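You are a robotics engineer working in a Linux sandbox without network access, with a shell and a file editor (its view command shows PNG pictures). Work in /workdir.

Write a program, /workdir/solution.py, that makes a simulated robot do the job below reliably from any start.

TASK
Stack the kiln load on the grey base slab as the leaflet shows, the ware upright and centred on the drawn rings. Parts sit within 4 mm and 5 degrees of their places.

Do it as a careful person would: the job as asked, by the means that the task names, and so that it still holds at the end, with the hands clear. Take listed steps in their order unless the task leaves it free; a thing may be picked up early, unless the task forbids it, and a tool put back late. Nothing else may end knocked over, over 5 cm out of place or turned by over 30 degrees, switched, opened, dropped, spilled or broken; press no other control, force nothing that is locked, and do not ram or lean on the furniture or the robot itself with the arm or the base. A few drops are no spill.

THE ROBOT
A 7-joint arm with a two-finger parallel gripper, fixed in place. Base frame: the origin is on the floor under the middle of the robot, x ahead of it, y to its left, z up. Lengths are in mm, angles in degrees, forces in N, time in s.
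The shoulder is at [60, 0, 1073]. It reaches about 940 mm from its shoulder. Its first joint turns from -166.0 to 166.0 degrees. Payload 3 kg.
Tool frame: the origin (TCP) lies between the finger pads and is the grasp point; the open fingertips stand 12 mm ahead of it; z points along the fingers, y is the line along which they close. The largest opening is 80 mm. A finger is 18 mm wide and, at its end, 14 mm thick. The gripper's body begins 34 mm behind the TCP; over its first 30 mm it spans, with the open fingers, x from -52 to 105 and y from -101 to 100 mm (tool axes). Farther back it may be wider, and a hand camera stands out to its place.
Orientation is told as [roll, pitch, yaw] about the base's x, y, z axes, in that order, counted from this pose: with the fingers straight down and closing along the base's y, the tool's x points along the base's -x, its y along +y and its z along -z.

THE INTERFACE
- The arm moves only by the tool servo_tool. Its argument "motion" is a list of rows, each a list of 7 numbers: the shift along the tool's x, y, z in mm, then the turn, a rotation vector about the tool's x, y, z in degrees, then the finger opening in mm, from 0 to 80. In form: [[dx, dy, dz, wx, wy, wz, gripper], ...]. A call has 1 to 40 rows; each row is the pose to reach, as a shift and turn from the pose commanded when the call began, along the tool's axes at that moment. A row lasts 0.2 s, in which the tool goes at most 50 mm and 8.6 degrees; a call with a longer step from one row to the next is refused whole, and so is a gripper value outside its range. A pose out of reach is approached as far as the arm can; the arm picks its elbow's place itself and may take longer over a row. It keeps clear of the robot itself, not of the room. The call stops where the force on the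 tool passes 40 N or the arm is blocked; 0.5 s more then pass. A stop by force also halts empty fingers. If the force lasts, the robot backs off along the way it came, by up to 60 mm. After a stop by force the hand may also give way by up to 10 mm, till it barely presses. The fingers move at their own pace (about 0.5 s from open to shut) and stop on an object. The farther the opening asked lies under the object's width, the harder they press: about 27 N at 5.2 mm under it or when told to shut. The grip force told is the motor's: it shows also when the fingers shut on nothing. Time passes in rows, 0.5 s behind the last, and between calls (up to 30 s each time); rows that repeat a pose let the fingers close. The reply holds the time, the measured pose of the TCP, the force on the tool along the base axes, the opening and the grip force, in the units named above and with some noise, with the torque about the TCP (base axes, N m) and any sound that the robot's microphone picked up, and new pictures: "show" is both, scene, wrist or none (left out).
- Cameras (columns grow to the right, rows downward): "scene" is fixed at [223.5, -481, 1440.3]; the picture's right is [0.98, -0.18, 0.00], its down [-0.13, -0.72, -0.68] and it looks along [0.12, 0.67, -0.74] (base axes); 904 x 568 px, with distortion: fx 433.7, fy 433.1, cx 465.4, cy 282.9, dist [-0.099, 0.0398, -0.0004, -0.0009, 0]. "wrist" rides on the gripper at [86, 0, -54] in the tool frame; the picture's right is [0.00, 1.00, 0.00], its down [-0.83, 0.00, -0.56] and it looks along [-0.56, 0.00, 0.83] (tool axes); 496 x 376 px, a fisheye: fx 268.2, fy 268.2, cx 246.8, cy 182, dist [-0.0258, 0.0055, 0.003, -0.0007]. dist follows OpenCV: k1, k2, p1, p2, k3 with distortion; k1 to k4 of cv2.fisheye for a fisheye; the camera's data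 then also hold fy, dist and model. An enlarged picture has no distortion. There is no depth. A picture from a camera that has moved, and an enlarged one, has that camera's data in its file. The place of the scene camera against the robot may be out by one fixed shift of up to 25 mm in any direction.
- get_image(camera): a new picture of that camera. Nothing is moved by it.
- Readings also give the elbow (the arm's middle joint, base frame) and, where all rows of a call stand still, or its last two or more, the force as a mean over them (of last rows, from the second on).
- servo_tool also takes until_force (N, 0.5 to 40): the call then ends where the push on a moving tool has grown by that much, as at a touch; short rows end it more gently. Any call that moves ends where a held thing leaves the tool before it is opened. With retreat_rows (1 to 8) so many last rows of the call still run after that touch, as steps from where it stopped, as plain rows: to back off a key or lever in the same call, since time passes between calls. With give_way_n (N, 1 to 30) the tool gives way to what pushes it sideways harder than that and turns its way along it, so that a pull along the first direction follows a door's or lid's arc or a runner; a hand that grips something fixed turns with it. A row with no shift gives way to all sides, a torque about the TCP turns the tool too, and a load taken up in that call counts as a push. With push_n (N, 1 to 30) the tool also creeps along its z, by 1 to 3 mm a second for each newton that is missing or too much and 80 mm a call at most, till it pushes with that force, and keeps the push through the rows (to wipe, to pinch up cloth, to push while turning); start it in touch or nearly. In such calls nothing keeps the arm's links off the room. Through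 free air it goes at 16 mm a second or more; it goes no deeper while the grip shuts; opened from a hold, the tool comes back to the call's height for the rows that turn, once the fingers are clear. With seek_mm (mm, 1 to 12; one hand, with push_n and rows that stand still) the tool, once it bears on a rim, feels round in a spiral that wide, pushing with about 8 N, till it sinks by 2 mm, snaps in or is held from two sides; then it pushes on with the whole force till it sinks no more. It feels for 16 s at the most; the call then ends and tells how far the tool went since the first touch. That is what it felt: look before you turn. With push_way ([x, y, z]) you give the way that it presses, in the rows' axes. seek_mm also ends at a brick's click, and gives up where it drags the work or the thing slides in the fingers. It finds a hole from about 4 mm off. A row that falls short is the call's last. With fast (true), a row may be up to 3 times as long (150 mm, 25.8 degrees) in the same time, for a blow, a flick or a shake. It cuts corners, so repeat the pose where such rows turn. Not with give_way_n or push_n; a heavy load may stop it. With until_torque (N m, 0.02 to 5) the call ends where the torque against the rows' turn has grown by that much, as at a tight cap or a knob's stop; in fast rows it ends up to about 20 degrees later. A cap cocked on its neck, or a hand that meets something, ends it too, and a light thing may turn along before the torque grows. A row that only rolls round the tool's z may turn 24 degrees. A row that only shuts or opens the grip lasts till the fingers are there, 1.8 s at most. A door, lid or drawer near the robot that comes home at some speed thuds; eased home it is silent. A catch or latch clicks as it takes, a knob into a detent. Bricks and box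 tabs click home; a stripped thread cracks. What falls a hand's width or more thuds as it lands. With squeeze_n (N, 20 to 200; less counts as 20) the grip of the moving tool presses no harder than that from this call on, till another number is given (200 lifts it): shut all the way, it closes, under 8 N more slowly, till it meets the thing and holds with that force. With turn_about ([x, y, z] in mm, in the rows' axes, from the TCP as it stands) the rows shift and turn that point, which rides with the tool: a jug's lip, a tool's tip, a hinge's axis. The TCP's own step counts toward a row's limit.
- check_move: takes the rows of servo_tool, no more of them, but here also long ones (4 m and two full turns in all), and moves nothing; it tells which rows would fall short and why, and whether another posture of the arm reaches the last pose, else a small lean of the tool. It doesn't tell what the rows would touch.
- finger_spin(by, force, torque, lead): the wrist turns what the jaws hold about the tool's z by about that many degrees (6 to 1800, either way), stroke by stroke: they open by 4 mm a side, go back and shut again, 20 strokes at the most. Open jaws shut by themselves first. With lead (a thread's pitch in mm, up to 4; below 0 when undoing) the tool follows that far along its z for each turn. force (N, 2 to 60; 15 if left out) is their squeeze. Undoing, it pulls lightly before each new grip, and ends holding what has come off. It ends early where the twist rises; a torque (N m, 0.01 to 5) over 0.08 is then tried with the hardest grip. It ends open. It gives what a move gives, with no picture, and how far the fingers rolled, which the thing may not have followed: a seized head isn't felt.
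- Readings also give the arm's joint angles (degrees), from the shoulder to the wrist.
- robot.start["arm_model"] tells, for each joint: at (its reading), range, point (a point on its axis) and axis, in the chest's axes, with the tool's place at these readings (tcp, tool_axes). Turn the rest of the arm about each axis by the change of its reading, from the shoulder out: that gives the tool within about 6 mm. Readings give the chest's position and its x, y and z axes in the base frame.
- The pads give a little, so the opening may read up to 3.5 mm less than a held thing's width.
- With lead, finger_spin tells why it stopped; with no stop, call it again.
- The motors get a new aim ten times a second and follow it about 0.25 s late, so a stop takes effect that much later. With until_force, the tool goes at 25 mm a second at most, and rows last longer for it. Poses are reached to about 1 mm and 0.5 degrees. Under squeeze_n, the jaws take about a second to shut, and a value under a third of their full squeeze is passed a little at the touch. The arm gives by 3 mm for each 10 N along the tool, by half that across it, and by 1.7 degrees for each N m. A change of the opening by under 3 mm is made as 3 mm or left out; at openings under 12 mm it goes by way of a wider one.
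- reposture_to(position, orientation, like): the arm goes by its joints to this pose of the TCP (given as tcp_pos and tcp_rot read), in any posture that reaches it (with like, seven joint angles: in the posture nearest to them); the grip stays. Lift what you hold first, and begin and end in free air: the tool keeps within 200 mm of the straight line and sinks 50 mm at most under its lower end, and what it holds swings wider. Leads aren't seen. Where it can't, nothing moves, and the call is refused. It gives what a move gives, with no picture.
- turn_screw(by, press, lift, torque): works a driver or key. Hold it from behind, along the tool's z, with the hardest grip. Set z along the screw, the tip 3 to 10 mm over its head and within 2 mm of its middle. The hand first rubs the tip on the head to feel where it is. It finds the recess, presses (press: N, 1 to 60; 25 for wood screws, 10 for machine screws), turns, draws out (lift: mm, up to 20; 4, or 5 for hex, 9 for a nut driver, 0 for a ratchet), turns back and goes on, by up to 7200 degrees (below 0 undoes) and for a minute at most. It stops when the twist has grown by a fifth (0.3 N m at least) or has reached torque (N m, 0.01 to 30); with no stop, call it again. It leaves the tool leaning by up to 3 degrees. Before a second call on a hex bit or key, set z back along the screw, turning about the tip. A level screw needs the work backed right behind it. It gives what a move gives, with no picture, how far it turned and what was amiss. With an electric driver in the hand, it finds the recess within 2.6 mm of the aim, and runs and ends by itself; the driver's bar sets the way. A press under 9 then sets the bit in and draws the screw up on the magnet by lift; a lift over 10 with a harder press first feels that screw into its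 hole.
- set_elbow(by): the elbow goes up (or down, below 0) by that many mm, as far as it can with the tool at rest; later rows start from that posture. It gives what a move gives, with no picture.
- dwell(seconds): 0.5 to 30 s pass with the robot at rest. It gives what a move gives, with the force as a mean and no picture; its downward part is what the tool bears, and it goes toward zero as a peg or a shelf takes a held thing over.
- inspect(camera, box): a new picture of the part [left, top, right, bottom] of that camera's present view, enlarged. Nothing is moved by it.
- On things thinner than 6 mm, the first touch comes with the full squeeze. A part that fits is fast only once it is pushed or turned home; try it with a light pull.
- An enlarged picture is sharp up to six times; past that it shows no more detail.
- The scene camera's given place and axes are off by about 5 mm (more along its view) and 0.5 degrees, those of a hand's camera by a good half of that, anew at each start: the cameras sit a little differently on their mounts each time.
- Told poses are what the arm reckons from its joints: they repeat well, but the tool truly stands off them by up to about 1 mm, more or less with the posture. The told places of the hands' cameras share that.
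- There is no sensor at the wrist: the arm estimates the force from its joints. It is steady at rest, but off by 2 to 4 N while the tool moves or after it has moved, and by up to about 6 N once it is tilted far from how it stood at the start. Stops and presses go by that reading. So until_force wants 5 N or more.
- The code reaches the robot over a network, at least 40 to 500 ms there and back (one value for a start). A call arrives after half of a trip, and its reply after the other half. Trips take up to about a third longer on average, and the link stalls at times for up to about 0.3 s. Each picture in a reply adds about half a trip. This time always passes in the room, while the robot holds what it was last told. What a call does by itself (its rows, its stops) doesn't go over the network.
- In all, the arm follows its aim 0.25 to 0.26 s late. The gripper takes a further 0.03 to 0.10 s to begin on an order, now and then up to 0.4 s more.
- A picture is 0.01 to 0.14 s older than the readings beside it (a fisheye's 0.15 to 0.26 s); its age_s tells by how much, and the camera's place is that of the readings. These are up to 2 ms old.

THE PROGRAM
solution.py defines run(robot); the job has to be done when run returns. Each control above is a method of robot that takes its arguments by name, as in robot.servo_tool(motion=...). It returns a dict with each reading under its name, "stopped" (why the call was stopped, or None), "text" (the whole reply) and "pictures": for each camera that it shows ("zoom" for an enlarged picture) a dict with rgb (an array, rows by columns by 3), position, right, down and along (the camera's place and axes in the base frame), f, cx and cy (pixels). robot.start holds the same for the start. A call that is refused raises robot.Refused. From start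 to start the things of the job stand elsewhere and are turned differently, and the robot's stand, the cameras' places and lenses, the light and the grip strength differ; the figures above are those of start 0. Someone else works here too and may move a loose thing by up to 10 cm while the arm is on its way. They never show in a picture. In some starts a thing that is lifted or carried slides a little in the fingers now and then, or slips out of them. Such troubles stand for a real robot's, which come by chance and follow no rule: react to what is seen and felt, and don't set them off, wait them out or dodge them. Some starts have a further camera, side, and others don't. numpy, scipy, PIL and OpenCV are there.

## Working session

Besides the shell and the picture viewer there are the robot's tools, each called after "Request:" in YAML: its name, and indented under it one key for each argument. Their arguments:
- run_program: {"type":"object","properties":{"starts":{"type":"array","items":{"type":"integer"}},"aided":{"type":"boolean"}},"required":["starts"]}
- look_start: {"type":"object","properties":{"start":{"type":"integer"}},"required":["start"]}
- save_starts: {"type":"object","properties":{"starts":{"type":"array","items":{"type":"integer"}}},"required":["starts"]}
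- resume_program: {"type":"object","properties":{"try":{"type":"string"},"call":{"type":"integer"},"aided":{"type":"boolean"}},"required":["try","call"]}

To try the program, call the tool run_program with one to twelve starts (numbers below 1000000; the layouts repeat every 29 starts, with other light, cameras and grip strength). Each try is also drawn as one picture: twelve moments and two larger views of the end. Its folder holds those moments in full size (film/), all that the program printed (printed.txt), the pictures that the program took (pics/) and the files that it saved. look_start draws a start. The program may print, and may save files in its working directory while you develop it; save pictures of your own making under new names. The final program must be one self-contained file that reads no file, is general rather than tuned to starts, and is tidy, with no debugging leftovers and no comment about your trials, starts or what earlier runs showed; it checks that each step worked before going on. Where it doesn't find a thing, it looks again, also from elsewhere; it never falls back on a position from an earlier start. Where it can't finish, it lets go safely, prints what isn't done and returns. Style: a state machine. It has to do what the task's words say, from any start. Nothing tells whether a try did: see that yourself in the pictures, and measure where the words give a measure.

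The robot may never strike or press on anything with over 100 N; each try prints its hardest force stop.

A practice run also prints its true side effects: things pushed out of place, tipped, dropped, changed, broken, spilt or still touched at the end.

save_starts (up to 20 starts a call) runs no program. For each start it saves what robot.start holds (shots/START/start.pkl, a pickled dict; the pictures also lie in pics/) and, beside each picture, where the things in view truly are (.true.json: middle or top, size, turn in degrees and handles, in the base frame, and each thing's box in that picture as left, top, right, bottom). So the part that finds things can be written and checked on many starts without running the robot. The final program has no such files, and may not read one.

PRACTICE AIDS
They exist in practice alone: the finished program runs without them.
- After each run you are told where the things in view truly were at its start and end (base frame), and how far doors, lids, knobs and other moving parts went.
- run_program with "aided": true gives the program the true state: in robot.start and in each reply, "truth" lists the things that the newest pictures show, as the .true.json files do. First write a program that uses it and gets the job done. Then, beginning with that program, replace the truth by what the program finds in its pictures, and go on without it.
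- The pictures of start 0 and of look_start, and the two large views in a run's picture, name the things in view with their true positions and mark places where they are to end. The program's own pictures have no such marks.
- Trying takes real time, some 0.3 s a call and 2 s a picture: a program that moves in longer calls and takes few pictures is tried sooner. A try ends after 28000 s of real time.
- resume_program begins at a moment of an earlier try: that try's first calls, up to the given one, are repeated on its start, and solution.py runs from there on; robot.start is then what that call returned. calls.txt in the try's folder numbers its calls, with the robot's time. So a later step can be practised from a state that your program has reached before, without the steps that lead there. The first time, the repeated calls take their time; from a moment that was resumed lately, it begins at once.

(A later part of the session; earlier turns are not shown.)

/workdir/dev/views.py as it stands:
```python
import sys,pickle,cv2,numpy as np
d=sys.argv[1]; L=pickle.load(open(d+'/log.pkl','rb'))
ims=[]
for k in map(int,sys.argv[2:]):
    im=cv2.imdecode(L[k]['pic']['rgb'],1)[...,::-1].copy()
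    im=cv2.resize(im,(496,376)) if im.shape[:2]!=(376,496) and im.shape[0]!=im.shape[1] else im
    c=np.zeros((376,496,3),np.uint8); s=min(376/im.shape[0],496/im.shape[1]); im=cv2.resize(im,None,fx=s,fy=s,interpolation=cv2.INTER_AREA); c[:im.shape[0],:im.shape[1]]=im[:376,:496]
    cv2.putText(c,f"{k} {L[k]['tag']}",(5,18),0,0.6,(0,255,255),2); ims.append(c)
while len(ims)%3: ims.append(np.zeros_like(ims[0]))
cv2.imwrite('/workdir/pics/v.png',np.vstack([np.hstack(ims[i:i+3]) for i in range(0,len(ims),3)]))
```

Request:
run_program:
  starts: [74,65,6,37,38,42,47,52,53,56]

```text
start 74: the program ran to its end; ended at 736 s after 431 calls; force stops 0; side effects: none; picture: runs/026_start74/film.png
truly, at the start (base frame, mm): short kiln prop middle [118.0, 609.0, 777.0], turned -96.0 degrees; short kiln prop middle [-102.0, 806.0, 742.0], turned -131.0 degrees; short kiln prop middle [-30.0, 631.0, 777.0], turned 143.0 degrees; slotted kiln shelf middle [110.0, 810.0, 763.0], turned -45.0 degrees; tall kiln prop middle [478.0, 143.0, 789.0], turned -74.0 degrees; tall kiln prop middle [439.0, 282.0, 789.0], turned 159.0 degrees; tall kiln prop middle [423.0, 177.0, 789.0], turned 13.0 degrees; slotted kiln shelf middle [555.0, 364.0, 763.0], turned -45.0 degrees; unfired pinch pot middle [183.0, 640.0, 759.0], turned -29.0 degrees; unfired pinch pot middle [35.0, 571.0, 760.0], turned -90.0 degrees; unfired pinch pot middle [273.0, 740.0, 759.0], turned 155.0 degrees; drip saucer middle [167.0, 399.0, 745.0], turned 121.0 degrees; unfired beaker middle [308.0, 298.0, 771.0], turned 13.0 degrees; drip saucer middle [276.0, 394.0, 748.0], turned -108.0 degrees; unfired beaker middle [455.0, 462.0, 771.0], turned 142.0 degrees; cone pack middle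 [388.0, 360.0, 767.0], turned 108.0 degrees
truly, at the end (base frame, mm): short kiln prop middle [219.0, 579.0, 799.0], turned -111.0 degrees; short kiln prop middle [325.0, 473.0, 799.0], turned -139.0 degrees; slotted kiln shelf middle [311.0, 566.0, 905.0], turned -45.0 degrees; tall kiln prop middle [350.0, 606.0, 872.0], turned -29.0 degrees; tall kiln prop middle [218.0, 579.0, 872.0], turned -166.0 degrees; tall kiln prop middle [325.0, 473.0, 872.0], turned 48.0 degrees; slotted kiln shelf middle [311.0, 566.0, 819.0], turned -45.0 degrees; unfired pinch pot middle [385.0, 552.0, 782.0], turned -125.0 degrees; unfired pinch pot middle [277.0, 533.0, 781.0], turned -165.0 degrees; drip saucer middle [296.0, 640.0, 831.0], turned 137.0 degrees; unfired beaker middle [295.0, 640.0, 859.0], turned 28.0 degrees; drip saucer middle [386.0, 551.0, 831.0], turned -79.0 degrees; unfired beaker middle [385.0, 551.0, 859.0], turned 148.0 degrees; cone pack middle [278.0, 532.0, 850.0], turned -45.0 degrees; unfired salt dish middle [278.0, 532.0, 923.0], turned 130.0 degrees; base slab middle [311.0, 566.0, 757.0], turned -45.0 degrees
carry: the cone pack has slid in the fingers
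carry: the arm stopped short (stopped in row 9: the held thing left the tool; the commanded pose is now the measured one)
The kiln load is stacked.

start 65: the program ran to its end; ended at 777 s after 381 calls; force stops 0; side effects: none; picture: runs/026_start65/film.png
truly, at the start (base frame, mm): short kiln prop middle [83.0, 639.0, 777.0], turned 11.0 degrees; short kiln prop middle [84.0, 732.0, 777.0], turned 131.0 degrees; short kiln prop middle [-36.0, 702.0, 777.0], turned 92.0 degrees; slotted kiln shelf middle [145.0, 845.0, 763.0], turned -45.0 degrees; tall kiln prop middle [286.0, 380.0, 789.0], turned -95.0 degrees; tall kiln prop middle [461.0, 225.0, 789.0], turned 118.0 degrees; tall kiln prop middle [557.0, 233.0, 789.0], turned 23.0 degrees; slotted kiln shelf middle [590.0, 400.0, 763.0], turned -45.0 degrees; unfired pinch pot middle [216.0, 690.0, 759.0], turned 38.0 degrees; unfired pinch pot middle [30.0, 776.0, 760.0], turned 83.0 degrees; unfired pinch pot middle [313.0, 775.0, 759.0], turned -65.0 degrees; drip saucer middle [181.0, 474.0, 748.0], turned 27.0 degrees; unfired beaker middle [349.0, 415.0, 771.0], turned -124.0 degrees; drip saucer middle [525.0, 542.0, 748.0], turned -78.0 degrees; unfired beaker middle [436.0, 497.0, 771.0], turned -43.0 degrees; cone pack middle [348.0, 313.0, 767.0], turned 59.0 degrees
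truly, at the end (base frame, mm): slotted kiln shelf middle [346.0, 601.0, 905.0], turned -45.0 degrees; tall kiln prop middle [387.0, 641.0, 872.0], turned -90.0 degrees; tall kiln prop middle [255.0, 615.0, 872.0], turned 164.0 degrees; tall kiln prop middle [360.0, 509.0, 872.0], turned 58.0 degrees; slotted kiln shelf middle [346.0, 601.0, 819.0], turned -45.0 degrees; drip saucer middle [331.0, 675.0, 831.0], turned 22.0 degrees; unfired beaker middle [332.0, 675.0, 859.0], turned -109.0 degrees; drip saucer middle [421.0, 586.0, 831.0], turned 77.0 degrees; cone pack middle [313.0, 568.0, 850.0], turned -45.0 degrees; unfired salt dish middle [314.0, 568.0, 923.0], turned 15.0 degrees; base slab middle [346.0, 601.0, 757.0], turned -45.0 degrees; kiln stack board middle [315.0, 569.0, 744.0], turned -45.0 degrees
The kiln load is stacked.

start 6: the program ran to its end; ended at 818 s after 449 calls; force stops 0; side effects: none; picture: runs/026_start6/film.png
truly, at the start (base frame, mm): short kiln prop middle [559.0, 699.0, 742.0], turned -3.0 degrees; short kiln prop middle [588.0, 270.0, 777.0], turned -163.0 degrees; short kiln prop middle [601.0, 351.0, 777.0], turned 106.0 degrees; slotted kiln shelf middle [750.0, 545.0, 763.0], turned -90.0 degrees; tall kiln prop middle [565.0, -136.0, 789.0], turned -136.0 degrees; tall kiln prop middle [646.0, 86.0, 789.0], turned -78.0 degrees; tall kiln prop middle [611.0, -47.0, 789.0], turned -50.0 degrees; slotted kiln shelf middle [750.0, -85.0, 763.0], turned -90.0 degrees; unfired pinch pot middle [628.0, 518.0, 759.0], turned -164.0 degrees; unfired pinch pot middle [545.0, 515.0, 760.0], turned 29.0 degrees; unfired pinch pot middle [541.0, 444.0, 759.0], turned 174.0 degrees; drip saucer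 middle [786.0, 424.0, 748.0], turned -84.0 degrees; unfired beaker middle [548.0, 85.0, 771.0], turned 175.0 degrees; drip saucer middle [505.0, 254.0, 747.0], turned 50.0 degrees; unfired beaker middle [821.0, 80.0, 771.0], turned 25.0 degrees; cone pack middle [706.0, 92.0, 767.0], turned 14.0 degrees
truly, at the end (base frame, mm): short kiln prop middle [665.0, 155.0, 799.0], turned 86.0 degrees; short kiln prop middle [664.0, 306.0, 799.0], turned 96.0 degrees; slotted kiln shelf middle [719.0, 230.0, 819.0], turned -90.0 degrees; tall kiln prop middle [665.0, 155.0, 872.0], turned -107.0 degrees; tall kiln prop middle [776.0, 230.0, 872.0], turned -68.0 degrees; tall kiln prop middle [664.0, 306.0, 872.0], turned -21.0 degrees; slotted kiln shelf middle [720.0, 230.0, 905.0], turned -90.0 degrees; unfired pinch pot middle [763.0, 167.0, 782.0], turned -5.0 degrees; unfired pinch pot middle [672.0, 230.0, 781.0], turned 154.0 degrees; drip saucer middle [762.0, 293.0, 831.0], turned -114.0 degrees; unfired beaker middle [761.0, 293.0, 859.0], turned -175.0 degrees; drip saucer middle [762.0, 167.0, 831.0], turned -26.0 degrees; unfired beaker middle [761.0, 167.0, 859.0], turned 65.0 degrees; cone pack middle [673.0, 230.0, 850.0], turned -90.0 degrees; unfired salt dish middle [673.0, 231.0, 923.0], turned -29.0 degrees; base slab middle [720.0, 230.0, 757.0], turned -90.0 degrees
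The kiln load is stacked.

start 37: the program ran to its end; ended at 702 s after 380 calls; force stops 0; side effects: none; picture: runs/026_start37/film.png
truly, at the start (base frame, mm): short kiln prop middle [476.0, 582.0, 777.0], turned -129.0 degrees; short kiln prop middle [467.0, 297.0, 777.0], turned -70.0 degrees; short kiln prop middle [496.0, 474.0, 777.0], turned -57.0 degrees; slotted kiln shelf middle [700.0, 495.0, 763.0], turned -90.0 degrees; tall kiln prop middle [552.0, 25.0, 789.0], turned 134.0 degrees; tall kiln prop middle [467.0, -189.0, 789.0], turned 38.0 degrees; tall kiln prop middle [526.0, -180.0, 789.0], turned 13.0 degrees; slotted kiln shelf middle [700.0, -135.0, 763.0], turned -90.0 degrees; unfired pinch pot middle [544.0, 595.0, 759.0], turned -21.0 degrees; unfired pinch pot middle [575.0, 474.0, 760.0], turned -127.0 degrees; unfired pinch pot middle [740.0, 340.0, 759.0], turned -90.0 degrees; drip saucer middle [491.0, 222.0, 748.0], turned -42.0 degrees; unfired beaker middle [655.0, 20.0, 771.0], turned -90.0 degrees; drip saucer middle [501.0, 123.0, 748.0], turned -31.0 degrees; unfired beaker middle [740.0, 20.0, 771.0], turned -90.0 degrees; cone pack middle [470.0, -86.0, 767.0], turned 126.0 degrees
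truly, at the end (base frame, mm): short kiln prop middle [614.0, 255.0, 799.0], turned -80.0 degrees; short kiln prop middle [614.0, 105.0, 799.0], turned -97.0 degrees; slotted kiln shelf middle [670.0, 180.0, 905.0], turned -90.0 degrees; tall kiln prop middle [613.0, 255.0, 872.0], turned 154.0 degrees; tall kiln prop middle [726.0, 180.0, 872.0], turned 78.0 degrees; tall kiln prop middle [614.0, 105.0, 872.0], turned 41.0 degrees; slotted kiln shelf middle [671.0, 180.0, 819.0], turned -90.0 degrees; unfired pinch pot middle [713.0, 118.0, 782.0], turned -155.0 degrees; unfired pinch pot middle [624.0, 182.0, 781.0], turned -60.0 degrees; drip saucer middle [712.0, 118.0, 831.0], turned -62.0 degrees; unfired beaker middle [711.0, 244.0, 859.0], turned -70.0 degrees; drip saucer middle [711.0, 243.0, 831.0], turned -31.0 degrees; unfired beaker middle [712.0, 117.0, 859.0], turned -30.0 degrees; cone pack middle [624.0, 180.0, 850.0], turned -89.0 degrees; unfired salt dish middle [623.0, 180.0, 923.0], turned 0.0 degrees; base slab middle [670.0, 180.0, 757.0], turned -90.0 degrees
grip: the arm stopped short (stopped in row 4: the held thing left the tool; the commanded pose is now the measured one)
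The kiln load is stacked.

start 38: the program ran to its end; ended at 707 s after 385 calls; force stops 0; side effects: none; picture: runs/026_start38/film.png
truly, at the start (base frame, mm): short kiln prop middle [433.0, 544.0, 777.0], turned 25.0 degrees; short kiln prop middle [456.0, 319.0, 777.0], turned -141.0 degrees; short kiln prop middle [364.0, 552.0, 777.0], turned -29.0 degrees; slotted kiln shelf middle [600.0, 495.0, 763.0], turned -90.0 degrees; tall kiln prop middle [435.0, 78.0, 789.0], turned 123.0 degrees; tall kiln prop middle [390.0, -155.0, 789.0], turned 13.0 degrees; tall kiln prop middle [381.0, -91.0, 789.0], turned -93.0 degrees; slotted kiln shelf middle [600.0, -135.0, 763.0], turned -90.0 degrees; unfired pinch pot middle [555.0, 340.0, 759.0], turned -90.0 degrees; unfired pinch pot middle [459.0, 375.0, 760.0], turned -2.0 degrees; unfired pinch pot middle [640.0, 340.0, 759.0], turned -90.0 degrees; drip saucer middle [371.0, 285.0, 748.0], turned -57.0 degrees; unfired beaker middle [483.0, -92.0, 771.0], turned -116.0 degrees; drip saucer middle [366.0, 99.0, 748.0], turned -72.0 degrees; unfired beaker middle [640.0, 20.0, 771.0], turned -90.0 degrees; cone pack middle [365.0, -36.0, 767.0], turned -106.0 degrees
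truly, at the end (base frame, mm): short kiln prop middle [514.0, 104.0, 799.0], turned -15.0 degrees; short kiln prop middle [627.0, 180.0, 799.0], turned -161.0 degrees; short kiln prop middle [514.0, 255.0, 799.0], turned -58.0 degrees; slotted kiln shelf middle [570.0, 180.0, 819.0], turned -90.0 degrees; tall kiln prop middle [515.0, 256.0, 872.0], turned 143.0 degrees; tall kiln prop middle [627.0, 181.0, 872.0], turned 53.0 degrees; tall kiln prop middle [514.0, 105.0, 872.0], turned -63.0 degrees; slotted kiln shelf middle [570.0, 181.0, 905.0], turned -90.0 degrees; unfired pinch pot middle [612.0, 245.0, 781.0], turned -80.0 degrees; unfired pinch pot middle [613.0, 117.0, 782.0], turned -65.0 degrees; unfired pinch pot middle [524.0, 181.0, 781.0], turned -60.0 degrees; drip saucer middle [612.0, 243.0, 831.0], turned -77.0 degrees; unfired beaker middle [613.0, 243.0, 859.0], turned -76.0 degrees; drip saucer middle [612.0, 117.0, 831.0], turned -81.0 degrees; cone pack middle [522.0, 181.0, 850.0], turned -90.0 degrees; unfired salt dish middle [523.0, 180.0, 923.0], turned -58.0 degrees
approach: a pot is not where it was
The kiln load is stacked.

start 42: the program ran to its end; ended at 807 s after 400 calls; force stops 0; side effects: none; picture: runs/026_start42/film.png
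truly, at the start (base frame, mm): short kiln prop middle [488.0, 537.0, 777.0], turned 143.0 degrees; short kiln prop middle [420.0, 449.0, 777.0], turned -80.0 degrees; short kiln prop middle [535.0, 359.0, 777.0], turned -174.0 degrees; slotted kiln shelf middle [650.0, 545.0, 763.0], turned -90.0 degrees; tall kiln prop middle [505.0, -187.0, 789.0], turned 94.0 degrees; tall kiln prop middle [431.0, -116.0, 789.0], turned 170.0 degrees; tall kiln prop middle [476.0, -98.0, 789.0], turned 114.0 degrees; slotted kiln shelf middle [650.0, -85.0, 763.0], turned -90.0 degrees; unfired pinch pot middle [686.0, 389.0, 759.0], turned 154.0 degrees; unfired pinch pot middle [432.0, 594.0, 760.0], turned -172.0 degrees; unfired pinch pot middle [499.0, 429.0, 759.0], turned -91.0 degrees; drip saucer middle [499.0, 262.0, 748.0], turned -79.0 degrees; unfired beaker middle [454.0, 117.0, 771.0], turned -2.0 degrees; drip saucer middle [444.0, 194.0, 748.0], turned 85.0 degrees; unfired beaker middle [435.0, -1.0, 771.0], turned -119.0 degrees; cone pack middle [612.0, 88.0, 767.0], turned -37.0 degrees
truly, at the end (base frame, mm): short kiln prop middle [564.0, 305.0, 799.0], turned 117.0 degrees; short kiln prop middle [564.0, 155.0, 799.0], turned 167.0 degrees; slotted kiln shelf middle [620.0, 229.0, 905.0], turned -90.0 degrees; tall kiln prop middle [563.0, 305.0, 872.0], turned 144.0 degrees; tall kiln prop middle [677.0, 230.0, 872.0], turned -151.0 degrees; tall kiln prop middle [564.0, 155.0, 872.0], turned 148.0 degrees; slotted kiln shelf middle [620.0, 230.0, 819.0], turned -90.0 degrees; unfired pinch pot middle [661.0, 167.0, 782.0], turned 148.0 degrees; unfired pinch pot middle [573.0, 230.0, 781.0], turned -111.0 degrees; drip saucer middle [663.0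, 167.0, 831.0], turned -29.0 degrees; unfired beaker middle [662.0, 292.0, 859.0], turned 8.0 degrees; drip saucer middle [661.0, 293.0, 831.0], turned 85.0 degrees; unfired beaker middle [663.0, 167.0, 859.0], turned -99.0 degrees; cone pack middle [573.0, 230.0, 850.0], turned -90.0 degrees; unfired salt dish middle [573.0, 231.0, 923.0], turned 156.0 degrees; base slab middle [620.0, 230.0, 757.0], turned -90.0 degrees
grip: the arm stopped short (stopped in row 4: the held thing left the tool; the commanded pose is now the measured one)
approach: a pot is not where it was
grip: the arm stopped short (stopped in row 4: the held thing left the tool; the commanded pose is now the measured one)
The kiln load is stacked.

start 47: the program ran to its end; ended at 561 s after 390 calls; force stops 0; side effects: none; picture: runs/026_start47/film.png
truly, at the start (base frame, mm): short kiln prop middle [445.0, 530.0, 777.0], turned 60.0 degrees; short kiln prop middle [458.0, 437.0, 777.0], turned 106.0 degrees; short kiln prop middle [507.0, 532.0, 777.0], turned 13.0 degrees; slotted kiln shelf middle [650.0, 445.0, 763.0], turned -90.0 degrees; tall kiln prop middle [438.0, -284.0, 789.0], turned 119.0 degrees; tall kiln prop middle [533.0, -258.0, 789.0], turned -37.0 degrees; tall kiln prop middle [430.0, -148.0, 789.0], turned -149.0 degrees; slotted kiln shelf middle [650.0, -185.0, 763.0], turned -90.0 degrees; unfired pinch pot middle [507.0, 348.0, 759.0], turned 56.0 degrees; unfired pinch pot middle [417.0, 357.0, 760.0], turned 176.0 degrees; unfired pinch pot middle [690.0, 290.0, 759.0], turned -90.0 degrees; drip saucer middle [442.0, -42.0, 748.0], turned -100.0 degrees; unfired beaker middle [593.0, -17.0, 771.0], turned -85.0 degrees;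 drip saucer middle [481.0, 147.0, 748.0], turned -69.0 degrees; unfired beaker middle [449.0, -214.0, 771.0], turned -38.0 degrees; cone pack middle [515.0, -57.0, 767.0], turned 20.0 degrees
truly, at the end (base frame, mm): short kiln prop middle [564.0, 205.0, 799.0], turned 30.0 degrees; short kiln prop middle [565.0, 54.0, 799.0], turned 66.0 degrees; slotted kiln shelf middle [620.0, 131.0, 819.0], turned -90.0 degrees; tall kiln prop middle [564.0, 206.0, 872.0], turned 179.0 degrees; tall kiln prop middle [676.0, 131.0, 872.0], turned 2.0 degrees; tall kiln prop middle [565.0, 54.0, 872.0], turned -120.0 degrees; slotted kiln shelf middle [620.0, 130.0, 905.0], turned -90.0 degrees; unfired pinch pot middle [662.0, 68.0, 782.0], turned 142.0 degrees; unfired pinch pot middle [574.0, 131.0, 781.0], turned -60.0 degrees; drip saucer middle [661.0, 68.0, 831.0], turned -89.0 degrees; unfired beaker middle [663.0, 193.0, 859.0], turned -45.0 degrees; drip saucer middle [662.0, 192.0, 831.0], turned -89.0 degrees; unfired beaker middle [661.0, 67.0, 859.0], turned -9.0 degrees; cone pack middle [573.0, 130.0, 850.0], turned -90.0 degrees; unfired salt dish middle [573.0, 129.0, 923.0], turned -69.0 degrees; base slab middle [620.0, 130.0, 757.0], turned -90.0 degrees
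approach: a beaker is not where it was
The kiln load is stacked.

start 52: the program ran to its end; ended at 633 s after 360 calls; force stops 0; side effects: none; picture: runs/026_start52/film.png
truly, at the start (base frame, mm): short kiln prop middle [543.0, 369.0, 777.0], turned -165.0 degrees; short kiln prop middle [504.0, 214.0, 777.0], turned 147.0 degrees; short kiln prop middle [576.0, 585.0, 777.0], turned 26.0 degrees; slotted kiln shelf middle [700.0, 495.0, 763.0], turned -90.0 degrees; tall kiln prop middle [520.0, 57.0, 789.0], turned -15.0 degrees; tall kiln prop middle [518.0, -123.0, 789.0], turned -150.0 degrees; tall kiln prop middle [663.0, 25.0, 789.0], turned -94.0 degrees; slotted kiln shelf middle [700.0, -135.0, 763.0], turned -90.0 degrees; unfired pinch pot middle [499.0, 460.0, 759.0], turned 2.0 degrees; unfired pinch pot middle [489.0, 590.0, 760.0], turned -8.0 degrees; unfired pinch pot middle [705.0, 349.0, 759.0], turned -38.0 degrees; drip saucer middle [452.0, 365.0, 745.0], turned -9.0 degrees; unfired beaker middle [483.0, -178.0, 771.0], turned 0.0 degrees; drip saucer middle [554.0, 136.0, 748.0], turned -90.0 degrees; unfired beaker middle [740.0, 20.0, 771.0], turned -90.0 degrees; cone pack middle [556.0, -44.0, 767.0], turned 10.0 degrees
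truly, at the end (base frame, mm): short kiln prop middle [615.0, 255.0, 799.0], turned -176.0 degrees; short kiln prop middle [614.0, 106.0, 799.0], turned -15.0 degrees; slotted kiln shelf middle [671.0, 180.0, 905.0], turned -90.0 degrees; tall kiln prop middle [615.0, 255.0, 872.0], turned 4.0 degrees; tall kiln prop middle [727.0, 180.0, 872.0], turned -120.0 degrees; tall kiln prop middle [614.0, 106.0, 873.0], turned -84.0 degrees; slotted kiln shelf middle [670.0, 180.0, 819.0], turned -90.0 degrees; unfired pinch pot middle [712.0, 243.0, 781.0], turned -28.0 degrees; unfired pinch pot middle [623.0, 179.0, 781.0], turned -48.0 degrees; drip saucer middle [713.0, 243.0, 831.0], turned 13.0 degrees; unfired beaker middle [713.0, 243.0, 859.0], turned 40.0 degrees; drip saucer middle [713.0, 118.0, 831.0], turned -49.0 degrees; unfired beaker middle [712.0, 118.0, 859.0], turned -30.0 degrees; cone pack middle [623.0, 180.0, 850.0], turned -90.0 degrees; unfired salt dish middle [624.0, 180.0, 923.0], turned 87.0 degrees; base slab middle [670.0, 180.0, 757.0], turned -90.0 degrees
The kiln load is stacked.

start 53: the program ran to its end; ended at 544 s after 360 calls; force stops 0; side effects: none; picture: runs/026_start53/film.png
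truly, at the start (base frame, mm): short kiln prop middle [459.0, 395.0, 777.0], turned 80.0 degrees; short kiln prop middle [451.0, 450.0, 777.0], turned 26.0 degrees; short kiln prop middle [433.0, 344.0, 777.0], turned -169.0 degrees; slotted kiln shelf middle [650.0, 445.0, 763.0], turned -90.0 degrees; tall kiln prop middle [486.0, 98.0, 789.0], turned -66.0 degrees; tall kiln prop middle [457.0, -152.0, 789.0], turned 143.0 degrees; tall kiln prop middle [471.0, -238.0, 789.0], turned -107.0 degrees; slotted kiln shelf middle [650.0, -185.0, 763.0], turned -90.0 degrees; unfired pinch pot middle [416.0, 161.0, 759.0], turned -85.0 degrees; unfired pinch pot middle [531.0, 305.0, 760.0], turned -105.0 degrees; unfired pinch pot middle [721.0, 283.0, 759.0], turned -96.0 degrees; drip saucer middle [401.0, 61.0, 745.0], turned -80.0 degrees; unfired beaker middle [626.0, -15.0, 771.0], turned 157.0 degrees; drip saucer middle [516.0, -65.0, 748.0], turned 104.0 degrees; unfired beaker middle [690.0, -30.0, 771.0], turned -90.0 degrees; cone pack middle [420.0, -49.0, 767.0], turned -23.0 degrees
truly, at the end (base frame, mm): short kiln prop middle [564.0, 205.0, 799.0], turned 60.0 degrees; short kiln prop middle [564.0, 55.0, 799.0], turned -13.0 degrees; slotted kiln shelf middle [620.0, 130.0, 819.0], turned -90.0 degrees; tall kiln prop middle [676.0, 129.0, 872.0], turned -66.0 degrees; tall kiln prop middle [564.0, 56.0, 872.0], turned 173.0 degrees; tall kiln prop middle [565.0, 205.0, 872.0], turned -56.0 degrees; slotted kiln shelf middle [620.0, 130.0, 905.0], turned -90.0 degrees; unfired pinch pot middle [662.0, 67.0, 782.0], turned -135.0 degrees; unfired pinch pot middle [572.0, 131.0, 781.0], turned -56.0 degrees; drip saucer middle [661.0, 67.0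, 831.0], turned -122.0 degrees; unfired beaker middle [662.0, 192.0, 859.0], turned 176.0 degrees; drip saucer middle [662.0, 193.0, 831.0], turned -166.0 degrees; unfired beaker middle [661.0, 68.0, 859.0], turned -30.0 degrees; cone pack middle [573.0, 130.0, 850.0], turned -90.0 degrees; unfired salt dish middle [573.0, 130.0, 923.0], turned 117.0 degrees; base slab middle [620.0, 130.0, 757.0], turned -90.0 degrees
The kiln load is stacked.

start 56: the program ran to its end; ended at 705 s after 447 calls; force stops 0; side effects: none; picture: runs/026_start56/film.png
truly, at the start (base frame, mm): short kiln prop middle [127.0, 581.0, 777.0], turned 167.0 degrees; short kiln prop middle [155.0, 426.0, 777.0], turned -24.0 degrees; short kiln prop middle [25.0, 702.0, 777.0], turned 170.0 degrees; slotted kiln shelf middle [145.0, 774.0, 763.0], turned -45.0 degrees; tall kiln prop middle [375.0, 308.0, 789.0], turned -164.0 degrees; tall kiln prop middle [578.0, 175.0, 789.0], turned -160.0 degrees; tall kiln prop middle [339.0, 245.0, 789.0], turned -118.0 degrees; slotted kiln shelf middle [590.0, 329.0, 763.0], turned -45.0 degrees; unfired pinch pot middle [-36.0, 638.0, 759.0], turned 131.0 degrees; unfired pinch pot middle [293.0, 366.0, 760.0], turned -163.0 degrees; unfired pinch pot middle [284.0, 682.0, 759.0], turned -14.0 degrees; drip saucer middle [242.0, 434.0, 748.0], turned -57.0 degrees; unfired beaker middle [407.0, 377.0, 771.0], turned -43.0 degrees; drip saucer middle [111.0, 494.0, 748.0], turned 145.0 degrees; unfired beaker middle [507.0, 433.0, 771.0], turned -138.0 degrees; cone pack middle [472.0, 158.0, 767.0], turned -81.0 degrees
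truly, at the end (base frame, mm): slotted kiln shelf middle [347.0, 531.0, 819.0], turned -45.0 degrees; tall kiln prop middle [386.0, 570.0, 872.0], turned -148.0 degrees; tall kiln prop middle [254.0, 545.0, 872.0], turned -104.0 degrees; tall kiln prop middle [361.0, 438.0, 872.0], turned -103.0 degrees; slotted kiln shelf middle [347.0, 531.0, 905.0], turned -45.0 degrees; drip saucer middle [421.0, 517.0, 831.0], turned -36.0 degrees; unfired beaker middle [332.0, 604.0, 859.0], turned -18.0 degrees; drip saucer middle [331.0, 604.0, 831.0], turned 160.0 degrees; unfired beaker middle [420.0, 517.0, 859.0], turned -153.0 degrees; cone pack middle [313.0, 497.0, 850.0], turned -44.0 degrees; unfired salt dish middle [313.0, 497.0, 923.0], turned -106.0 degrees; base slab middle [346.0, 530.0, 757.0], turned -45.0 degrees; kiln stack board middle [315.0, 499.0, 744.0], turned -45.0 degrees
carry: the arm stopped short (stopped in row 16: the held thing left the tool; the commanded pose is now the measured one)
carry: the cone pack does not show in the fingers
carry: the cone pack does not show in the fingers
carry: the cone pack does not show in the fingers
carry: the cone pack does not show in the fingers
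carry: the cone pack does not show in the fingers
carry: the cone pack does not show in the fingers
carry: the cone pack does not show in the fingers
carry: the shelf has slid in the fingers
The kiln load is stacked.
```

```bash
cd /workdir; python3 dev/sum.py runs/026_start* | cut -c1-210 | grep -v "found False\|found True"; cat /tmp/mc1.txt | cut -c1-160 | tail -60
```

```text
== runs/026_start37 ['END 805s cpu 63']
182 GRIP green pot    t218.7 [-293.3  -95.8   24.2] t0.4 h140 gap 27.8 gf 0.0 F [0.6, -0.6, 0.6] row 4: the held thing left the tool; the commanded pose is now t []
183 GRIP green pot    !! Trouble('the arm stopped short (stopped in row 4: the held thing left the tool; the commanded pose is now the measured one)')
369    cannot reach would fall short: row 5, 6, 7 (row 5: joint 7 at its end (1 is at the shoulder); short by 19.0 mm and 72.0 degrees; another posture of the arm reaches the last pose)
placed 17 max 1.8 mean 0.7 cannot 1 low ['347:c=1.08(0.2/3)', '496:c=1.16(0.5/1)']
== runs/026_start38 ['END 766s cpu 57']
108    cannot reach would fall short: row 6, 7, 8, 9, 10 (row 6: joint 7 at its end (1 is at the shoulder); short by 10.0 mm and 68.0 degrees; another posture of the arm reaches the last pose)
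176 APPROACH green pot    LOST [('pot', 'green', '[-194.8 -110.4  -22. ] t0.0 h90')]
177 APPROACH green pot    !! Trouble('a pot is not where it was')
placed 17 max 1.9 mean 1.0 cannot 3 low ['175:potg=0.04(0.6/0)']
== runs/026_start42 ['END 871s cpu 68']
89 GRIP left short prop    t122.4 [-306.9 -129.7   46. ] t0.3 h-140 gap 11.1 gf 44.5 F [-1.6, 0.2, 1.4] row 4: the held thing left the tool; the commanded pose is now t []
90 GRIP left short prop    !! Trouble('the arm stopped short (stopped in row 4: the held thing left the tool; the commanded pose is now the measured one)')
185 APPROACH blue pot    LOST [('pot', 'blue', '[-159.2   66.9  -22. ] t0.0 h90')]
186 APPROACH blue pot    !! Trouble('a pot is not where it was')
416 GRIP right tall prop    t474.2 [ 328.1 -145.    70.6] t0.1 h-180 gap 11.2 gf 44.6 F [-1.3, 0.4, 1.5] row 4: the held thing left the tool; the commanded pose is now t []
417 GRIP right tall prop    !! Trouble('the arm stopped short (stopped in row 4: the held thing left the tool; the commanded pose is now the measured one)')
placed 17 max 1.6 mean 0.9 cannot 0 low ['184:potb=0.07(3.1/0)', '317:c=1.20(0.5/8)']
== runs/026_start47 ['END 718s cpu 61']
355    cannot reach would fall short: row 8, 9 (row 8: joint 2, 7 at its end (1 is at the shoulder); short by 40.0 mm and 74.0 degrees; another posture of the arm reaches the last pose)
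505 APPROACH blue beaker    LOST [('beaker', 'blue', '[ 344.2 -171.   -22. ] t0.0 h90')]
506 APPROACH blue beaker    !! Trouble('a beaker is not where it was')
placed 17 max 1.6 mean 0.9 cannot 24 low ['274:beakeg=1.11(1.4/0)', '334:c=1.16(0.6/0)', '383:c=0.71(0.8/1)', '408:c=1.08(1.0/10)', '504:beakeb=0.83(8.7/5)']
== runs/026_start52 ['END 751s cpu 58']
354    plan saucer [-184.7 -215.7  -24.7] t26.2 h-135 -> [-63.   41.9  61. ] t0.0 h-110 cost 2.8 w48 lean 15
placed 17 max 1.6 mean 0.8 cannot 0 low ['390:c=0.95(0.4/3)']
== runs/026_start53 ['END 684s cpu 63']
385    cannot reach would fall short: row 7, 8 (row 7: joint 2, 7 at its end (1 is at the shoulder); short by 27.0 mm and 57.0 degrees; another posture of the arm reaches the last pose)
389    plan saucer [  69.5 -216.1  -25.6] t24.4 h-90 -> [63. 42. 61.] t0.0 h-130 cost 4.0 w48 lean 15
placed 17 max 1.2 mean 0.6 cannot 5 low ['453:c=1.19(1.7/0)']
== runs/026_start56 ['END 843s cpu 84']
140    cannot reach would fall short: row 6, 7, 8, 9, 10 (row 6: the arm would meet the robot's body; short by 30.0 mm and 133.0 degrees; another posture of the arm reaches the last pose)
258 lower shelf    inhand later 1.73 shift [ 0.5 -0.1  2.2] swing [-0.   0.3  0. ] spin -0.1
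261 SET_DOWN lower shelf    t261.6 [-0.6 -0.8 68. ] t9.2 h90 gap 33.7 gf 42.9 F [-0.3, 1.7, -6.0] row 12: changed by as much as was asked; t []
439 CARRY front cone pack    t424.2 [  2.2 -45.9 169.3] t0.2 h140 gap 10.1 gf 0.1 F [-2.9, 0.3, -3.6] row 16: the held thing left the tool; the commanded pose is now  ['heard: thud']
440 CARRY front cone pack    !! Trouble('the arm stopped short (stopped in row 16: the held thing left the tool; the commanded pose is now the measured one)')
451    missing [] cornered [('front cone pack', '[ 39.8 -50.3  60.9] t0.0 h21')]
477    plan cone pack [ 39.8 -50.3  60.9] t0.0 h21 -> [ 380. -165.  -22.] t0.0 h0 cost 16.4 w41.5 lean 30
495 CARRY front cone pack    !! Trouble('the cone pack does not show in the fingers')
502 CARRY front cone pack    !! Trouble('the cone pack does not show in the fingers')
509 CARRY front cone pack    !! Trouble('the cone pack does not show in the fingers')
516 CARRY front cone pack    !! Trouble('the cone pack does not show in the fingers')
524 CARRY front cone pack    !! Trouble('the cone pack does not show in the fingers')
532 CARRY front cone pack    !! Trouble('the cone pack does not show in the fingers')
540 CARRY front cone pack    !! Trouble('the cone pack does not show in the fingers')
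545 PUT_DOWN front cone pack    t515.7 [ 379.5 -165.    -4. ] t29.9 h10 gap 39.0 gf 16.3 F [-2.3, 3.2, -0.9] row 36: changed by as much as was asked; t []
694 upper shelf    inhand later 1.75 shift [-0.4 -0.1  3.8] swing [0.  0.5 0. ] spin -0.1
695 CARRY upper shelf    !! Trouble('the shelf has slid in the fingers')
placed 17 max 1.6 mean 0.8 cannot 5 low ['486:c=1.36(0.4/0)']
== runs/026_start6 ['END 1088s cpu 208']
42    missing [] cornered [('front cone pack', '[137.5 -13.8 -22. ] t0.0 h104'), ('right saucer', '[-193.7   65.5  -22. ] t0.0 h90')]
61    plan cone pack [137.5 -13.8 -22. ] t0.0 h104 -> [  60. -165.  -22.] t0.0 h0 cost 7.8 w41.5 lean 0
90    placed back short prop [-0.6 -0.5  0. ] 230.4/1.0
92    cannot reach would fall short: row 6, 7, 8, 9, 10 (row 6: joint 7 at its end (1 is at the shoulder); short by 5.0 mm and 84.0 degrees; another posture of the arm reaches the last pose)
154    plan short prop [-433.4 -163.2  -21.5] t90.0 h85 -> [ -25.  -145.    -9.5] t90.0 h-90 cost 27.2 w25 lean 100
182    placed right short prop [-0.7 -2.3  0.9] 133.3/90.0
184    plan short prop [ -25.9 -142.6   -9.7] t90.0 h-90 -> [ 75. -56.  -0.] t0.0 h-90 cost 14.9 w12 lean 45
312    plan shelf [-315.    29.6    5.7] t0.0 h-0 -> [ 0.  0. 61.] t0.0 h-0 cost 11.3 w54 lean 30
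341    plan saucer [-193.7   65.5  -22. ] t0.0 h90 -> [-260. -165.  -22.] t0.0 h80 cost 12.3 w48 lean 15
370    placed back tall prop [-0.2  0.5  0. ] 351.6/0.0
509    plan saucer [ -24.  -211.6  -23.2] t30.4 h-90 -> [63. 42. 61.] t0.0 h-160 cost 2.8 w48 lean 15
placed 20 max 351.6 mean 36.4 cannot 14 low ['102:c=1.18(1.0/0)', '239:c=1.36(0.3/0)']
== runs/026_start65 ['END 962s cpu 97']
34    missing [] cornered [('right saucer', '[167.6  85.1 -21.9] t0.0 h45')]
273    plan saucer [167.6  85.1 -21.9] t0.0 h45 -> [ 260. -105.  -22.] t0.0 h140 cost 8.0 w48 lean 0
300    placed back tall prop [ 0.2 -0.7  0.1] 316.8/0.0
placed 18 max 316.8 mean 18.3 cannot 0 low ['142:c=1.13(0.8/0)', '486:c=1.17(1.6/1)', '515:c=1.15(2.1/4)']
== runs/026_start74 ['END 1004s cpu 190']
28    missing [] cornered [('front cone pack', '[199.7 -91.8 -22. ] t0.0 h153')]
65 back short prop    inhand later 1.73 shift [-0.1  0.   4.6] swing [ 0. -0. -0.] spin -0.0
66 CARRY back short prop    !! Trouble('the cone pack has slid in the fingers')
84    placed back short prop [-0.6 -0.   0. ] 242.9/92.6
146    plan short prop [-426.3 -120.6  -21.4] t90.0 h-89 -> [-280.   -90.    -9.5] t90.0 h150 cost 18.4 w25 lean 100
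161 CARRY right short prop    t202.4 [-324.8 -102.8   33. ] t7.8 h-115 gap 0.0 gf 25.2 F [1.3, 0.6, 1.7] row 9: the held thing left the tool; the commanded pose is now t []
162 CARRY right short prop    !! Trouble('the arm stopped short (stopped in row 9: the held thing left the tool; the commanded pose is now the measured one)')
194    plan short prop [-335.6  -93.    -9.4] t90.0 h138 -> [ 380. -105.  -22.] t0.0 h-130 cost 9.8 w25 lean 53
221    placed right short prop [0.6 0.  0. ] 309.4/0.0
471    plan saucer [  16.2 -216.9  -24.9] t23.6 h-90 -> [-63.  42.  61.] t0.0 h-70 cost 2.6 w48 lean 15
547 front cone pack    inhand later 1.74 shift [1. 0. 0.] swing [0.1 4.3 0. ] spin 0.0
659    cannot reach would fall short: row 6, 7, 8, 9, 10 (row 6: joint 7 at its end (1 is at the shoulder); short by 6.0 mm and 51.0 degrees; another posture of the arm reaches the last pose)
placed 19 max 309.4 mean 29.7 cannot 12 low ['597:c=1.20(0.9/4)']
[442 bad 1] layout 11 front cone pack [  28. -154.  -22.] t0 4s 
      cone pack [  28. -154.  -22.] t0 -> [ 320. -165.  -22.] z[-0.  0.  1.] c4.1 w42 lean0 slope0/0
      cone pack [ 320. -165.  -22.] t0 -> [  0. -47.  61.] z[-0. -0.  1.] c1.0 w42 lean0 slope0/0
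[463 bad 1] layout 20 yellow pot [-176.   93.  -22.] t0 7s 
      shelf [-315.   30.    5.] t0 -> [315.  30.  16.] z[0. 0. 1.] c9.7 w54 lean0 slope0/0
      pot [-176.   93.  -22.] t0 -> [  0. -47.   0.] z[-0.  0.  1.] c1.1 w48 lean8 slope8/8
[544 bad 1] layout 28 front cone pack [ 343. -234.  -34.] t0 3s 
      cone pack [ 343. -234.  -34.] t0 -> [ 300. -165.  -22.] z[ 0. -0.  1.] c3.4 w42 lean0 slope0/0
      cone pack [ 300. -165.  -22.] t0 -> [ -0. -47.  61.] z[0. 0. 1.] c0.3 w42 lean0 slope0/0
[588 bad 1] layout 19 front cone pack [155. -90. -22.] t0 6s 
      cone pack [155. -90. -22.] t0 -> [ 360. -165.  -22.] z[0. 0. 1.] c3.7 w42 lean0 slope0/0
      cone pack [ 360. -165.  -22.] t0 -> [  0. -47.  61.] z[0. 0. 1.] c0.4 w42 lean0 slope0/0
[643 bad 1] layout 6 front cone pack [195.   6. -22.] t0 3s 
      cone pack [195.   6. -22.] t0 -> [ 300. -165.  -22.] z[-0. -0.  1.] c5.0 w42 lean8 slope8/8
      cone pack [ 300. -165.  -22.] t0 -> [ -0. -47.  61.] z[0. 0. 1.] c0.3 w42 lean0 slope0/0
[779 bad 1] layout 15 front cone pack [121. -42. -22.] t0 5s 
      cone pack [121. -42. -22.] t0 -> [ 340. -165.  -22.] z[-0.  0.  1.] c9.6 w42 lean30 slope30/30
      cone pack [ 340. -165.  -22.] t0 -> [  0. -47.  61.] z[-0. -0.  1.] c0.5 w42 lean0 slope0/0
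[868 bad 1] layout 13 right saucer [  60. -137.  -22.] t0 10s 
      beaker [ 113. -166.  -22.] t0 -> [ 380. -105.  -22.] z[0. 0. 1.] c0.0 w45 lean0 slope0/0
      saucer [  60. -137.  -22.] t0 -> [63. 42. 61.] z[-0.  0.  1.] c2.2 w48 lean8 slope8/8
[877 bad 1] layout 12 front cone pack [ 131. -119.  -22.] t0 5s 
      cone pack [ 131. -119.  -22.] t0 -> [ 220. -165.  -22.] z[ 0. -0.  1.] c5.2 w42 lean15 slope15/15
      cone pack [ 220. -165.  -22.] t0 -> [ -0. -47.  61.] z[0. 0. 1.] c0.6 w42 lean0 slope0/0
[990 bad 2] layout 16 right short prop [-433.  -21.  -22.] t90 154s 
      NO WAY
[1007 bad 3] layout 16 back short prop [-504. -111.  -22.] t90 34s 
      NO WAY
[1038 bad 3] layout 7 front cone pack [ 267. -233.  -34.] t0 1s 
      cone pack [ 267. -233.  -34.] t0 -> [ 340. -145.  -22.] z[0. 0. 1.] c4.0 w42 lean0 slope0/0
      cone pack [ 340. -145.  -22.] t0 -> [  0. -47.  61.] z[-0. -0.  1.] c0.3 w42 lean0 slope0/0
[1053 bad 3] layout 6 front cone pack [171. -67. -22.] t0 2s 
      cone pack [171. -67. -22.] t0 -> [ 280. -165.  -22.] z[0. 0. 1.] c4.4 w42 lean0 slope0/0
      cone pack [ 280. -165.  -22.] t0 -> [ -0. -47.  61.] z[0. 0. 1.] c1.0 w42 lean0 slope0/0
[1069 bad 3] layout 16 front cone pack [208. -21. -22.] t0 2s 
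      cone pack [208. -21. -22.] t0 -> [ 380. -105.  -22.] z[-0. -0.  1.] c5.7 w42 lean8 slope8/8
      cone pack [ 380. -105.  -22.] t0 -> [  0. -47.  61.] z[-0. -0.  1.] c0.4 w42 lean0 slope0/0
[1078 bad 3] layout 0 back short prop [-463. -168.  -22.] t90 44s 
      short prop [-463. -168.  -22.] t90 -> [-355. -190.  -10.] z[-0.7  0.7  0. ] c14.4 w25 lean90 slope2/0
      short prop [-355. -190.  -10.] t90 -> [ 0. 56.  0.] z[0. 0. 1.] c8.4 w25 lean60 slope30/60
[1082 bad 3] layout 7 yellow pot [-183.   64.  -22.] t0 5s 
      shelf [-315.   30.    5.] t0 -> [315.  30.  16.] z[-0. -0.  1.] c20.0 w54 lean8 slope8/8
      pot [-183.   64.  -22.] t0 -> [  0. -47.   0.] z[0. 0. 1.] c1.6 w48 lean8 slope8/8
[1105 bad 3] layout 16 back short prop [-454.  -69.  -22.] t90 82s 
      short prop [-454.  -69.  -22.] t90 -> [ -80. -200.  -10.] z[-0.  1.  0.] c25.1 w25 lean110 slope22/20
      short prop [ -80. -200.  -10.] t90 -> [ 0. 56.  0.] z[0. 0. 1.] c9.0 w25 lean45 slope45/45
[1126 bad 4] layout 6 left short prop [-496. -118.  -22.] t90 6s 
      NO WAY
[1133 bad 4] layout 13 front cone pack [144.  62. -22.] t0 14s 
      cone pack [144.  62. -22.] t0 -> [ 380. -165.  -22.] z[0. 0. 1.] c14.7 w42 lean45 slope45/45
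      cone pack [ 380. -165.  -22.] t0 -> [ -0. -47.  61.] z[0. 0. 1.] c1.2 w42 lean0 slope0/0
[1136 bad 4] layout 0 left short prop [-444. -132.  -22.] t90 54s 
      short prop [-444. -132.  -22.] t90 -> [-355. -190.  -10.] z[-0.7  0.7  0. ] c14.6 w25 lean90 slope2/0
      short prop [-355. -190.  -10.] t90 -> [-75. -56.   0.] z[0. 0. 1.] c8.3 w25 lean60 slope30/60
[1147 bad 4] layout 7 front cone pack [ 130. -232.  -34.] t0 2s 
      cone pack [ 130. -232.  -34.] t0 -> [ 280. -165.  -22.] z[0. 0. 1.] c4.0 w42 lean0 slope0/0
      cone pack [ 280. -165.  -22.] t0 -> [  0. -47.  61.] z[-0. -0.  1.] c1.0 w42 lean0 slope0/0
[1152 bad 4] layout 2 green pot [-481. -123.  -34.] t0 1s 
      pot [-481. -123.  -34.] t0 -> [-180. -165.  -22.] z[ 0. -0.  1.] c9.1 w48 lean38 slope38/38
      pot [-180. -165.  -22.] t0 -> [63. 42.  0.] z[0. 0. 1.] c0.0 w48 lean0 slope0/0
```

```bash
cd /workdir && sed -n '436,452p;476,500p;541,600p' runs/026_start56/trace.txt | cut -c1-170 | sed 's/ q \[[^]]*\]//' | grep -v "^      "; head -30 /tmp/mc1.txt | grep -B1 "NO WAY"
```

```text
   t418.7 [ 352.1 -174.8   -2.6] t0.4 h104 gap 38.4 gf 17.1 F [-1.3, 0.5, -2.1]  []
   t420.0 [ 352.  -175.1   22. ] t0.4 h104 gap 38.4 gf 17.0 F [-2.0, 1.6, -1.6]  []
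CARRY front cone pack [569s cpu 53]
   t424.2 [  2.2 -45.9 169.3] t0.2 h140 gap 10.1 gf 0.1 F [-2.9, 0.3, -3.6] row 16: the held thing left the tool; the commanded pose is no
   !! Trouble('the arm stopped short (stopped in row 16: the held thing left the tool; the commanded pose is now the measured one)')
RECOVER front cone pack [572s cpu 53]
   t425.4 [  2.2 -46.  169.5] t0.3 h140 gap 50.1 gf 0.1 F [-2.0, 1.1, -2.1]  []
   t427.8 [  2.  -46.  239.6] t0.3 h140 gap 50.1 gf 0.0 F [-1.8, 2.5, -3.8]  []
SEARCH front cone pack [574s cpu 53]
   t431.2 [-27.7 -76.7 197.2] t9.8 h45 gap 80.0 gf 0.0 F [-2.0, 1.1, -3.2]  []
   view 62
   t434.6 [ 32.4 -76.5 196.3] t9.7 h135 gap 80.0 gf 0.0 F [-3.2, 5.0, -1.1]  []
   view 63
   seen beakeg=1.96(0.4/0) saucet=1.89(1.1/0) saucet=1.90(0.8/0) beakeb=1.83(1.0/0) tall b=1.85(0.5/0) tall b=1.81(0.4/0) tall b=1.76(0.6/0)
   found False ['cone c=1.85']
   missing [] cornered [('front cone pack', '[ 39.8 -50.3  60.9] t0.0 h21')]
CHOOSE front cone pack [587s cpu 56]
   plan cone pack [ 39.8 -50.3  60.9] t0.0 h21 -> [ 380. -165.  -22.] t0.0 h0 cost 16.4 w41.5 lean 30
APPROACH front cone pack [611s cpu 69]
   t462.2 [ 36.4 -51.7 148.2] t30.1 h31 gap 56.0 gf 0.1 F [-1.0, 2.2, 0.1]  []
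   view 66
   seen saucet=1.84(0.5/0) tall b=1.74(0.9/0) cone c=1.67(0.5/1)
GRIP front cone pack [614s cpu 70]
   t463.8 [ 36.  -53.1 117.2] t30.0 h30 gap 56.0 gf 0.0 F [-0.2, 1.3, -1.5]  []
   t466.2 [ 36.7 -52.8  78.9] t30.0 h30 gap 56.0 gf 0.1 F [-2.2, 2.3, -1.2]  []
   view 67
   seen beakeg=1.74(0.5/0) cone c=1.36(0.4/0)
   t467.6 [ 36.  -53.1  79. ] t29.8 h30 gap 56.0 gf 0.1 F [-1.7, 2.3, -1.4]  []
   t469.6 [ 36.  -53.1  78.9] t29.8 h30 gap 39.0 gf 16.7 F [-1.7, 2.2, -1.3]  []
   t470.6 [ 36.  -53.1  78.9] t29.8 h30 gap 39.0 gf 16.5 F [-1.7, 2.5, -1.2]  []
   t472.0 [ 35.9 -52.8 103.6] t29.8 h30 gap 39.0 gf 16.4 F [-0.9, 0.4, -2.3]  []
CARRY front cone pack [625s cpu 70]
   t476.2 [ 376.8 -165.    31.4] t29.9 h10 gap 39.0 gf 16.3 F [0.4, 3.3, -0.6]  []
   t477.7 [ 375.6 -165.8   14.6] t29.8 h10 gap 39.0 gf 16.7 F [-1.7, 0.4, -0.8]  []
   view 68
   !! Trouble('the cone pack does not show in the fingers')
RECOVER front cone pack [631s cpu 71]
   t479.7 [ 375.1 -165.9   34.6] t29.8 h10 gap 39.0 gf 16.5 F [-1.3, 1.4, -3.6]  []
CARRY front cone pack [632s cpu 71]
   t480.7 [ 375.6 -165.7   29.8] t29.8 h10 gap 39.0 gf 16.8 F [-0.3, 2.1, -0.9]  []
   t482.1 [ 376.4 -165.7   15.2] t29.8 h10 gap 39.0 gf 16.1 F [0.1, 2.3, -1.8]  []
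RECOVER front cone pack [662s cpu 74]
   t506.2 [ 376.2 -166.2   34.4] t29.8 h10 gap 39.0 gf 16.8 F [-1.5, 1.4, -1.3]  []
PUT_DOWN front cone pack [664s cpu 74]
   t507.9 [ 379.2 -165.3   98.7] t29.9 h10 gap 39.0 gf 16.7 F [-0.6, 1.9, -2.0]  []
   t515.7 [ 379.5 -165.    -4. ] t29.9 h10 gap 39.0 gf 16.3 F [-2.3, 3.2, -0.9] row 36: changed by as much as was asked; t []
   t517.3 [ 379.6 -165.    -4.1] t29.9 h10 gap 43.9 gf 0.1 F [-2.0, 2.7, -0.8]  []
   t518.4 [ 379.6 -165.    -4.1] t29.9 h10 gap 50.1 gf 0.1 F [-1.9, 2.6, -0.7]  []
   t520.8 [ 379.3 -165.    65.6] t29.9 h10 gap 50.1 gf 0.1 F [-2.5, 1.9, -1.4]  []
SEARCH front cone pack [675s cpu 74]
   t523.7 [ 348.8 -195.4  197.4] t9.8 h45 gap 80.0 gf 0.0 F [-0.5, 1.9, -2.4]  []
   view 75
   t527.2 [ 410.3 -195.6  196.9] t10.3 h135 gap 80.0 gf 0.1 F [-1.7, 1.4, -1.5]  []
   view 76
   seen beakeg=1.91(1.7/0)
   found False ['cone c=1.84']
   missing [] cornered []
CHOOSE front cone pack [681s cpu 75]
   t532.0 [ 404.3 -205.9  367.6] t0.5 h58 gap 80.0 gf 0.2 F [-2.6, 1.5, -1.8]  []
   t537.7 [ 404.5 -205.7  368. ] t0.4 h58 gap 80.0 gf 0.1 F [-1.6, 3.1, -2.8]  []
   plan cone pack [ 384.1 -164.9  -22. ] t0.0 h0 -> [  0.1 -46.7  61. ] t0.0 h-0 cost 0.4 w41.5 lean 0
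APPROACH front cone pack [686s cpu 75]
   t542.3 [ 384.4 -165.    66.8] t0.2 h140 gap 54.1 gf 0.1 F [-0.4, 1.7, -1.8]  []
   view 77
   seen cone c=1.87(1.1/0)
GRIP front cone pack [689s cpu 75]
   t543.7 [ 384.5 -163.7   34.6] t0.1 h140 gap 54.1 gf 0.1 F [-2.0, 3.7, -0.3]  []
   t546.0 [ 384.7 -164.3   -2.7] t0.2 h140 gap 54.1 gf 0.0 F [-1.4, 2.7, -1.7]  []
   view 78
   seen cone c=1.84(0.1/0)
   t548.1 [ 384.7 -164.1   -2.7] t0.2 h140 gap 38.4 gf 21.0 F [-1.6, 3.4, -1.3]  []
   t549.1 [ 384.7 -164.1   -2.7] t0.2 h140 gap 38.4 gf 21.0 F [-1.5, 3.4, -1.3]  []
   t550.5 [ 384.5 -163.7   22.6] t0.2 h140 gap 38.4 gf 20.8 F [-2.4, 3.7, -2.8]  []
CARRY front cone pack [697s cpu 76]
   t555.2 [  0.1 -48.4 113.9] t0.1 h140 gap 38.4 gf 20.9 F [-1.3, 1.8, -1.6]  []
   t556.7 [  0.2 -47.3  99.4] t0.0 h140 gap 38.4 gf 20.8 F [-1.1, 2.5, 0.0]  []
   view 79
   inhand later 1.71 shift [-0.1 -0.   0.4] swing [-0.  -0.2  0. ] spin -0.0
SET_DOWN front cone pack [703s cpu 76]
   t558.3 [  0.3 -46.3  93.4] t0.2 h140 gap 38.4 gf 20.4 F [-1.6, 2.8, -1.7]  []
   t560.7 [  0.5 -47.   81.2] t0.2 h140 gap 38.4 gf 20.9 F [-2.5, 1.9, -0.4]  []
   t561.7 [  0.4 -47.   81.3] t0.2 h140 gap 43.3 gf 0.1 F [-2.4, 1.9, 0.0]  []
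   t562.9 [  0.4 -47.   81.3] t0.2 h140 gap 50.3 gf 0.1 F [-2.4, 1.7, 0.1]  []
   t565.3 [ -0.2 -47.  151.7] t0.2 h140 gap 50.3 gf 0.0 F [-2.3, 3.2, -0.9]  []
[174 bad 1] layout 6 front cone pack [150.  54. -22.] t0 88s 
      NO WAY
```

```bash
cd /workdir && python3 dev/views.py runs/026_start56 62 66 67 68 71 75
```

```text
(no output)
```

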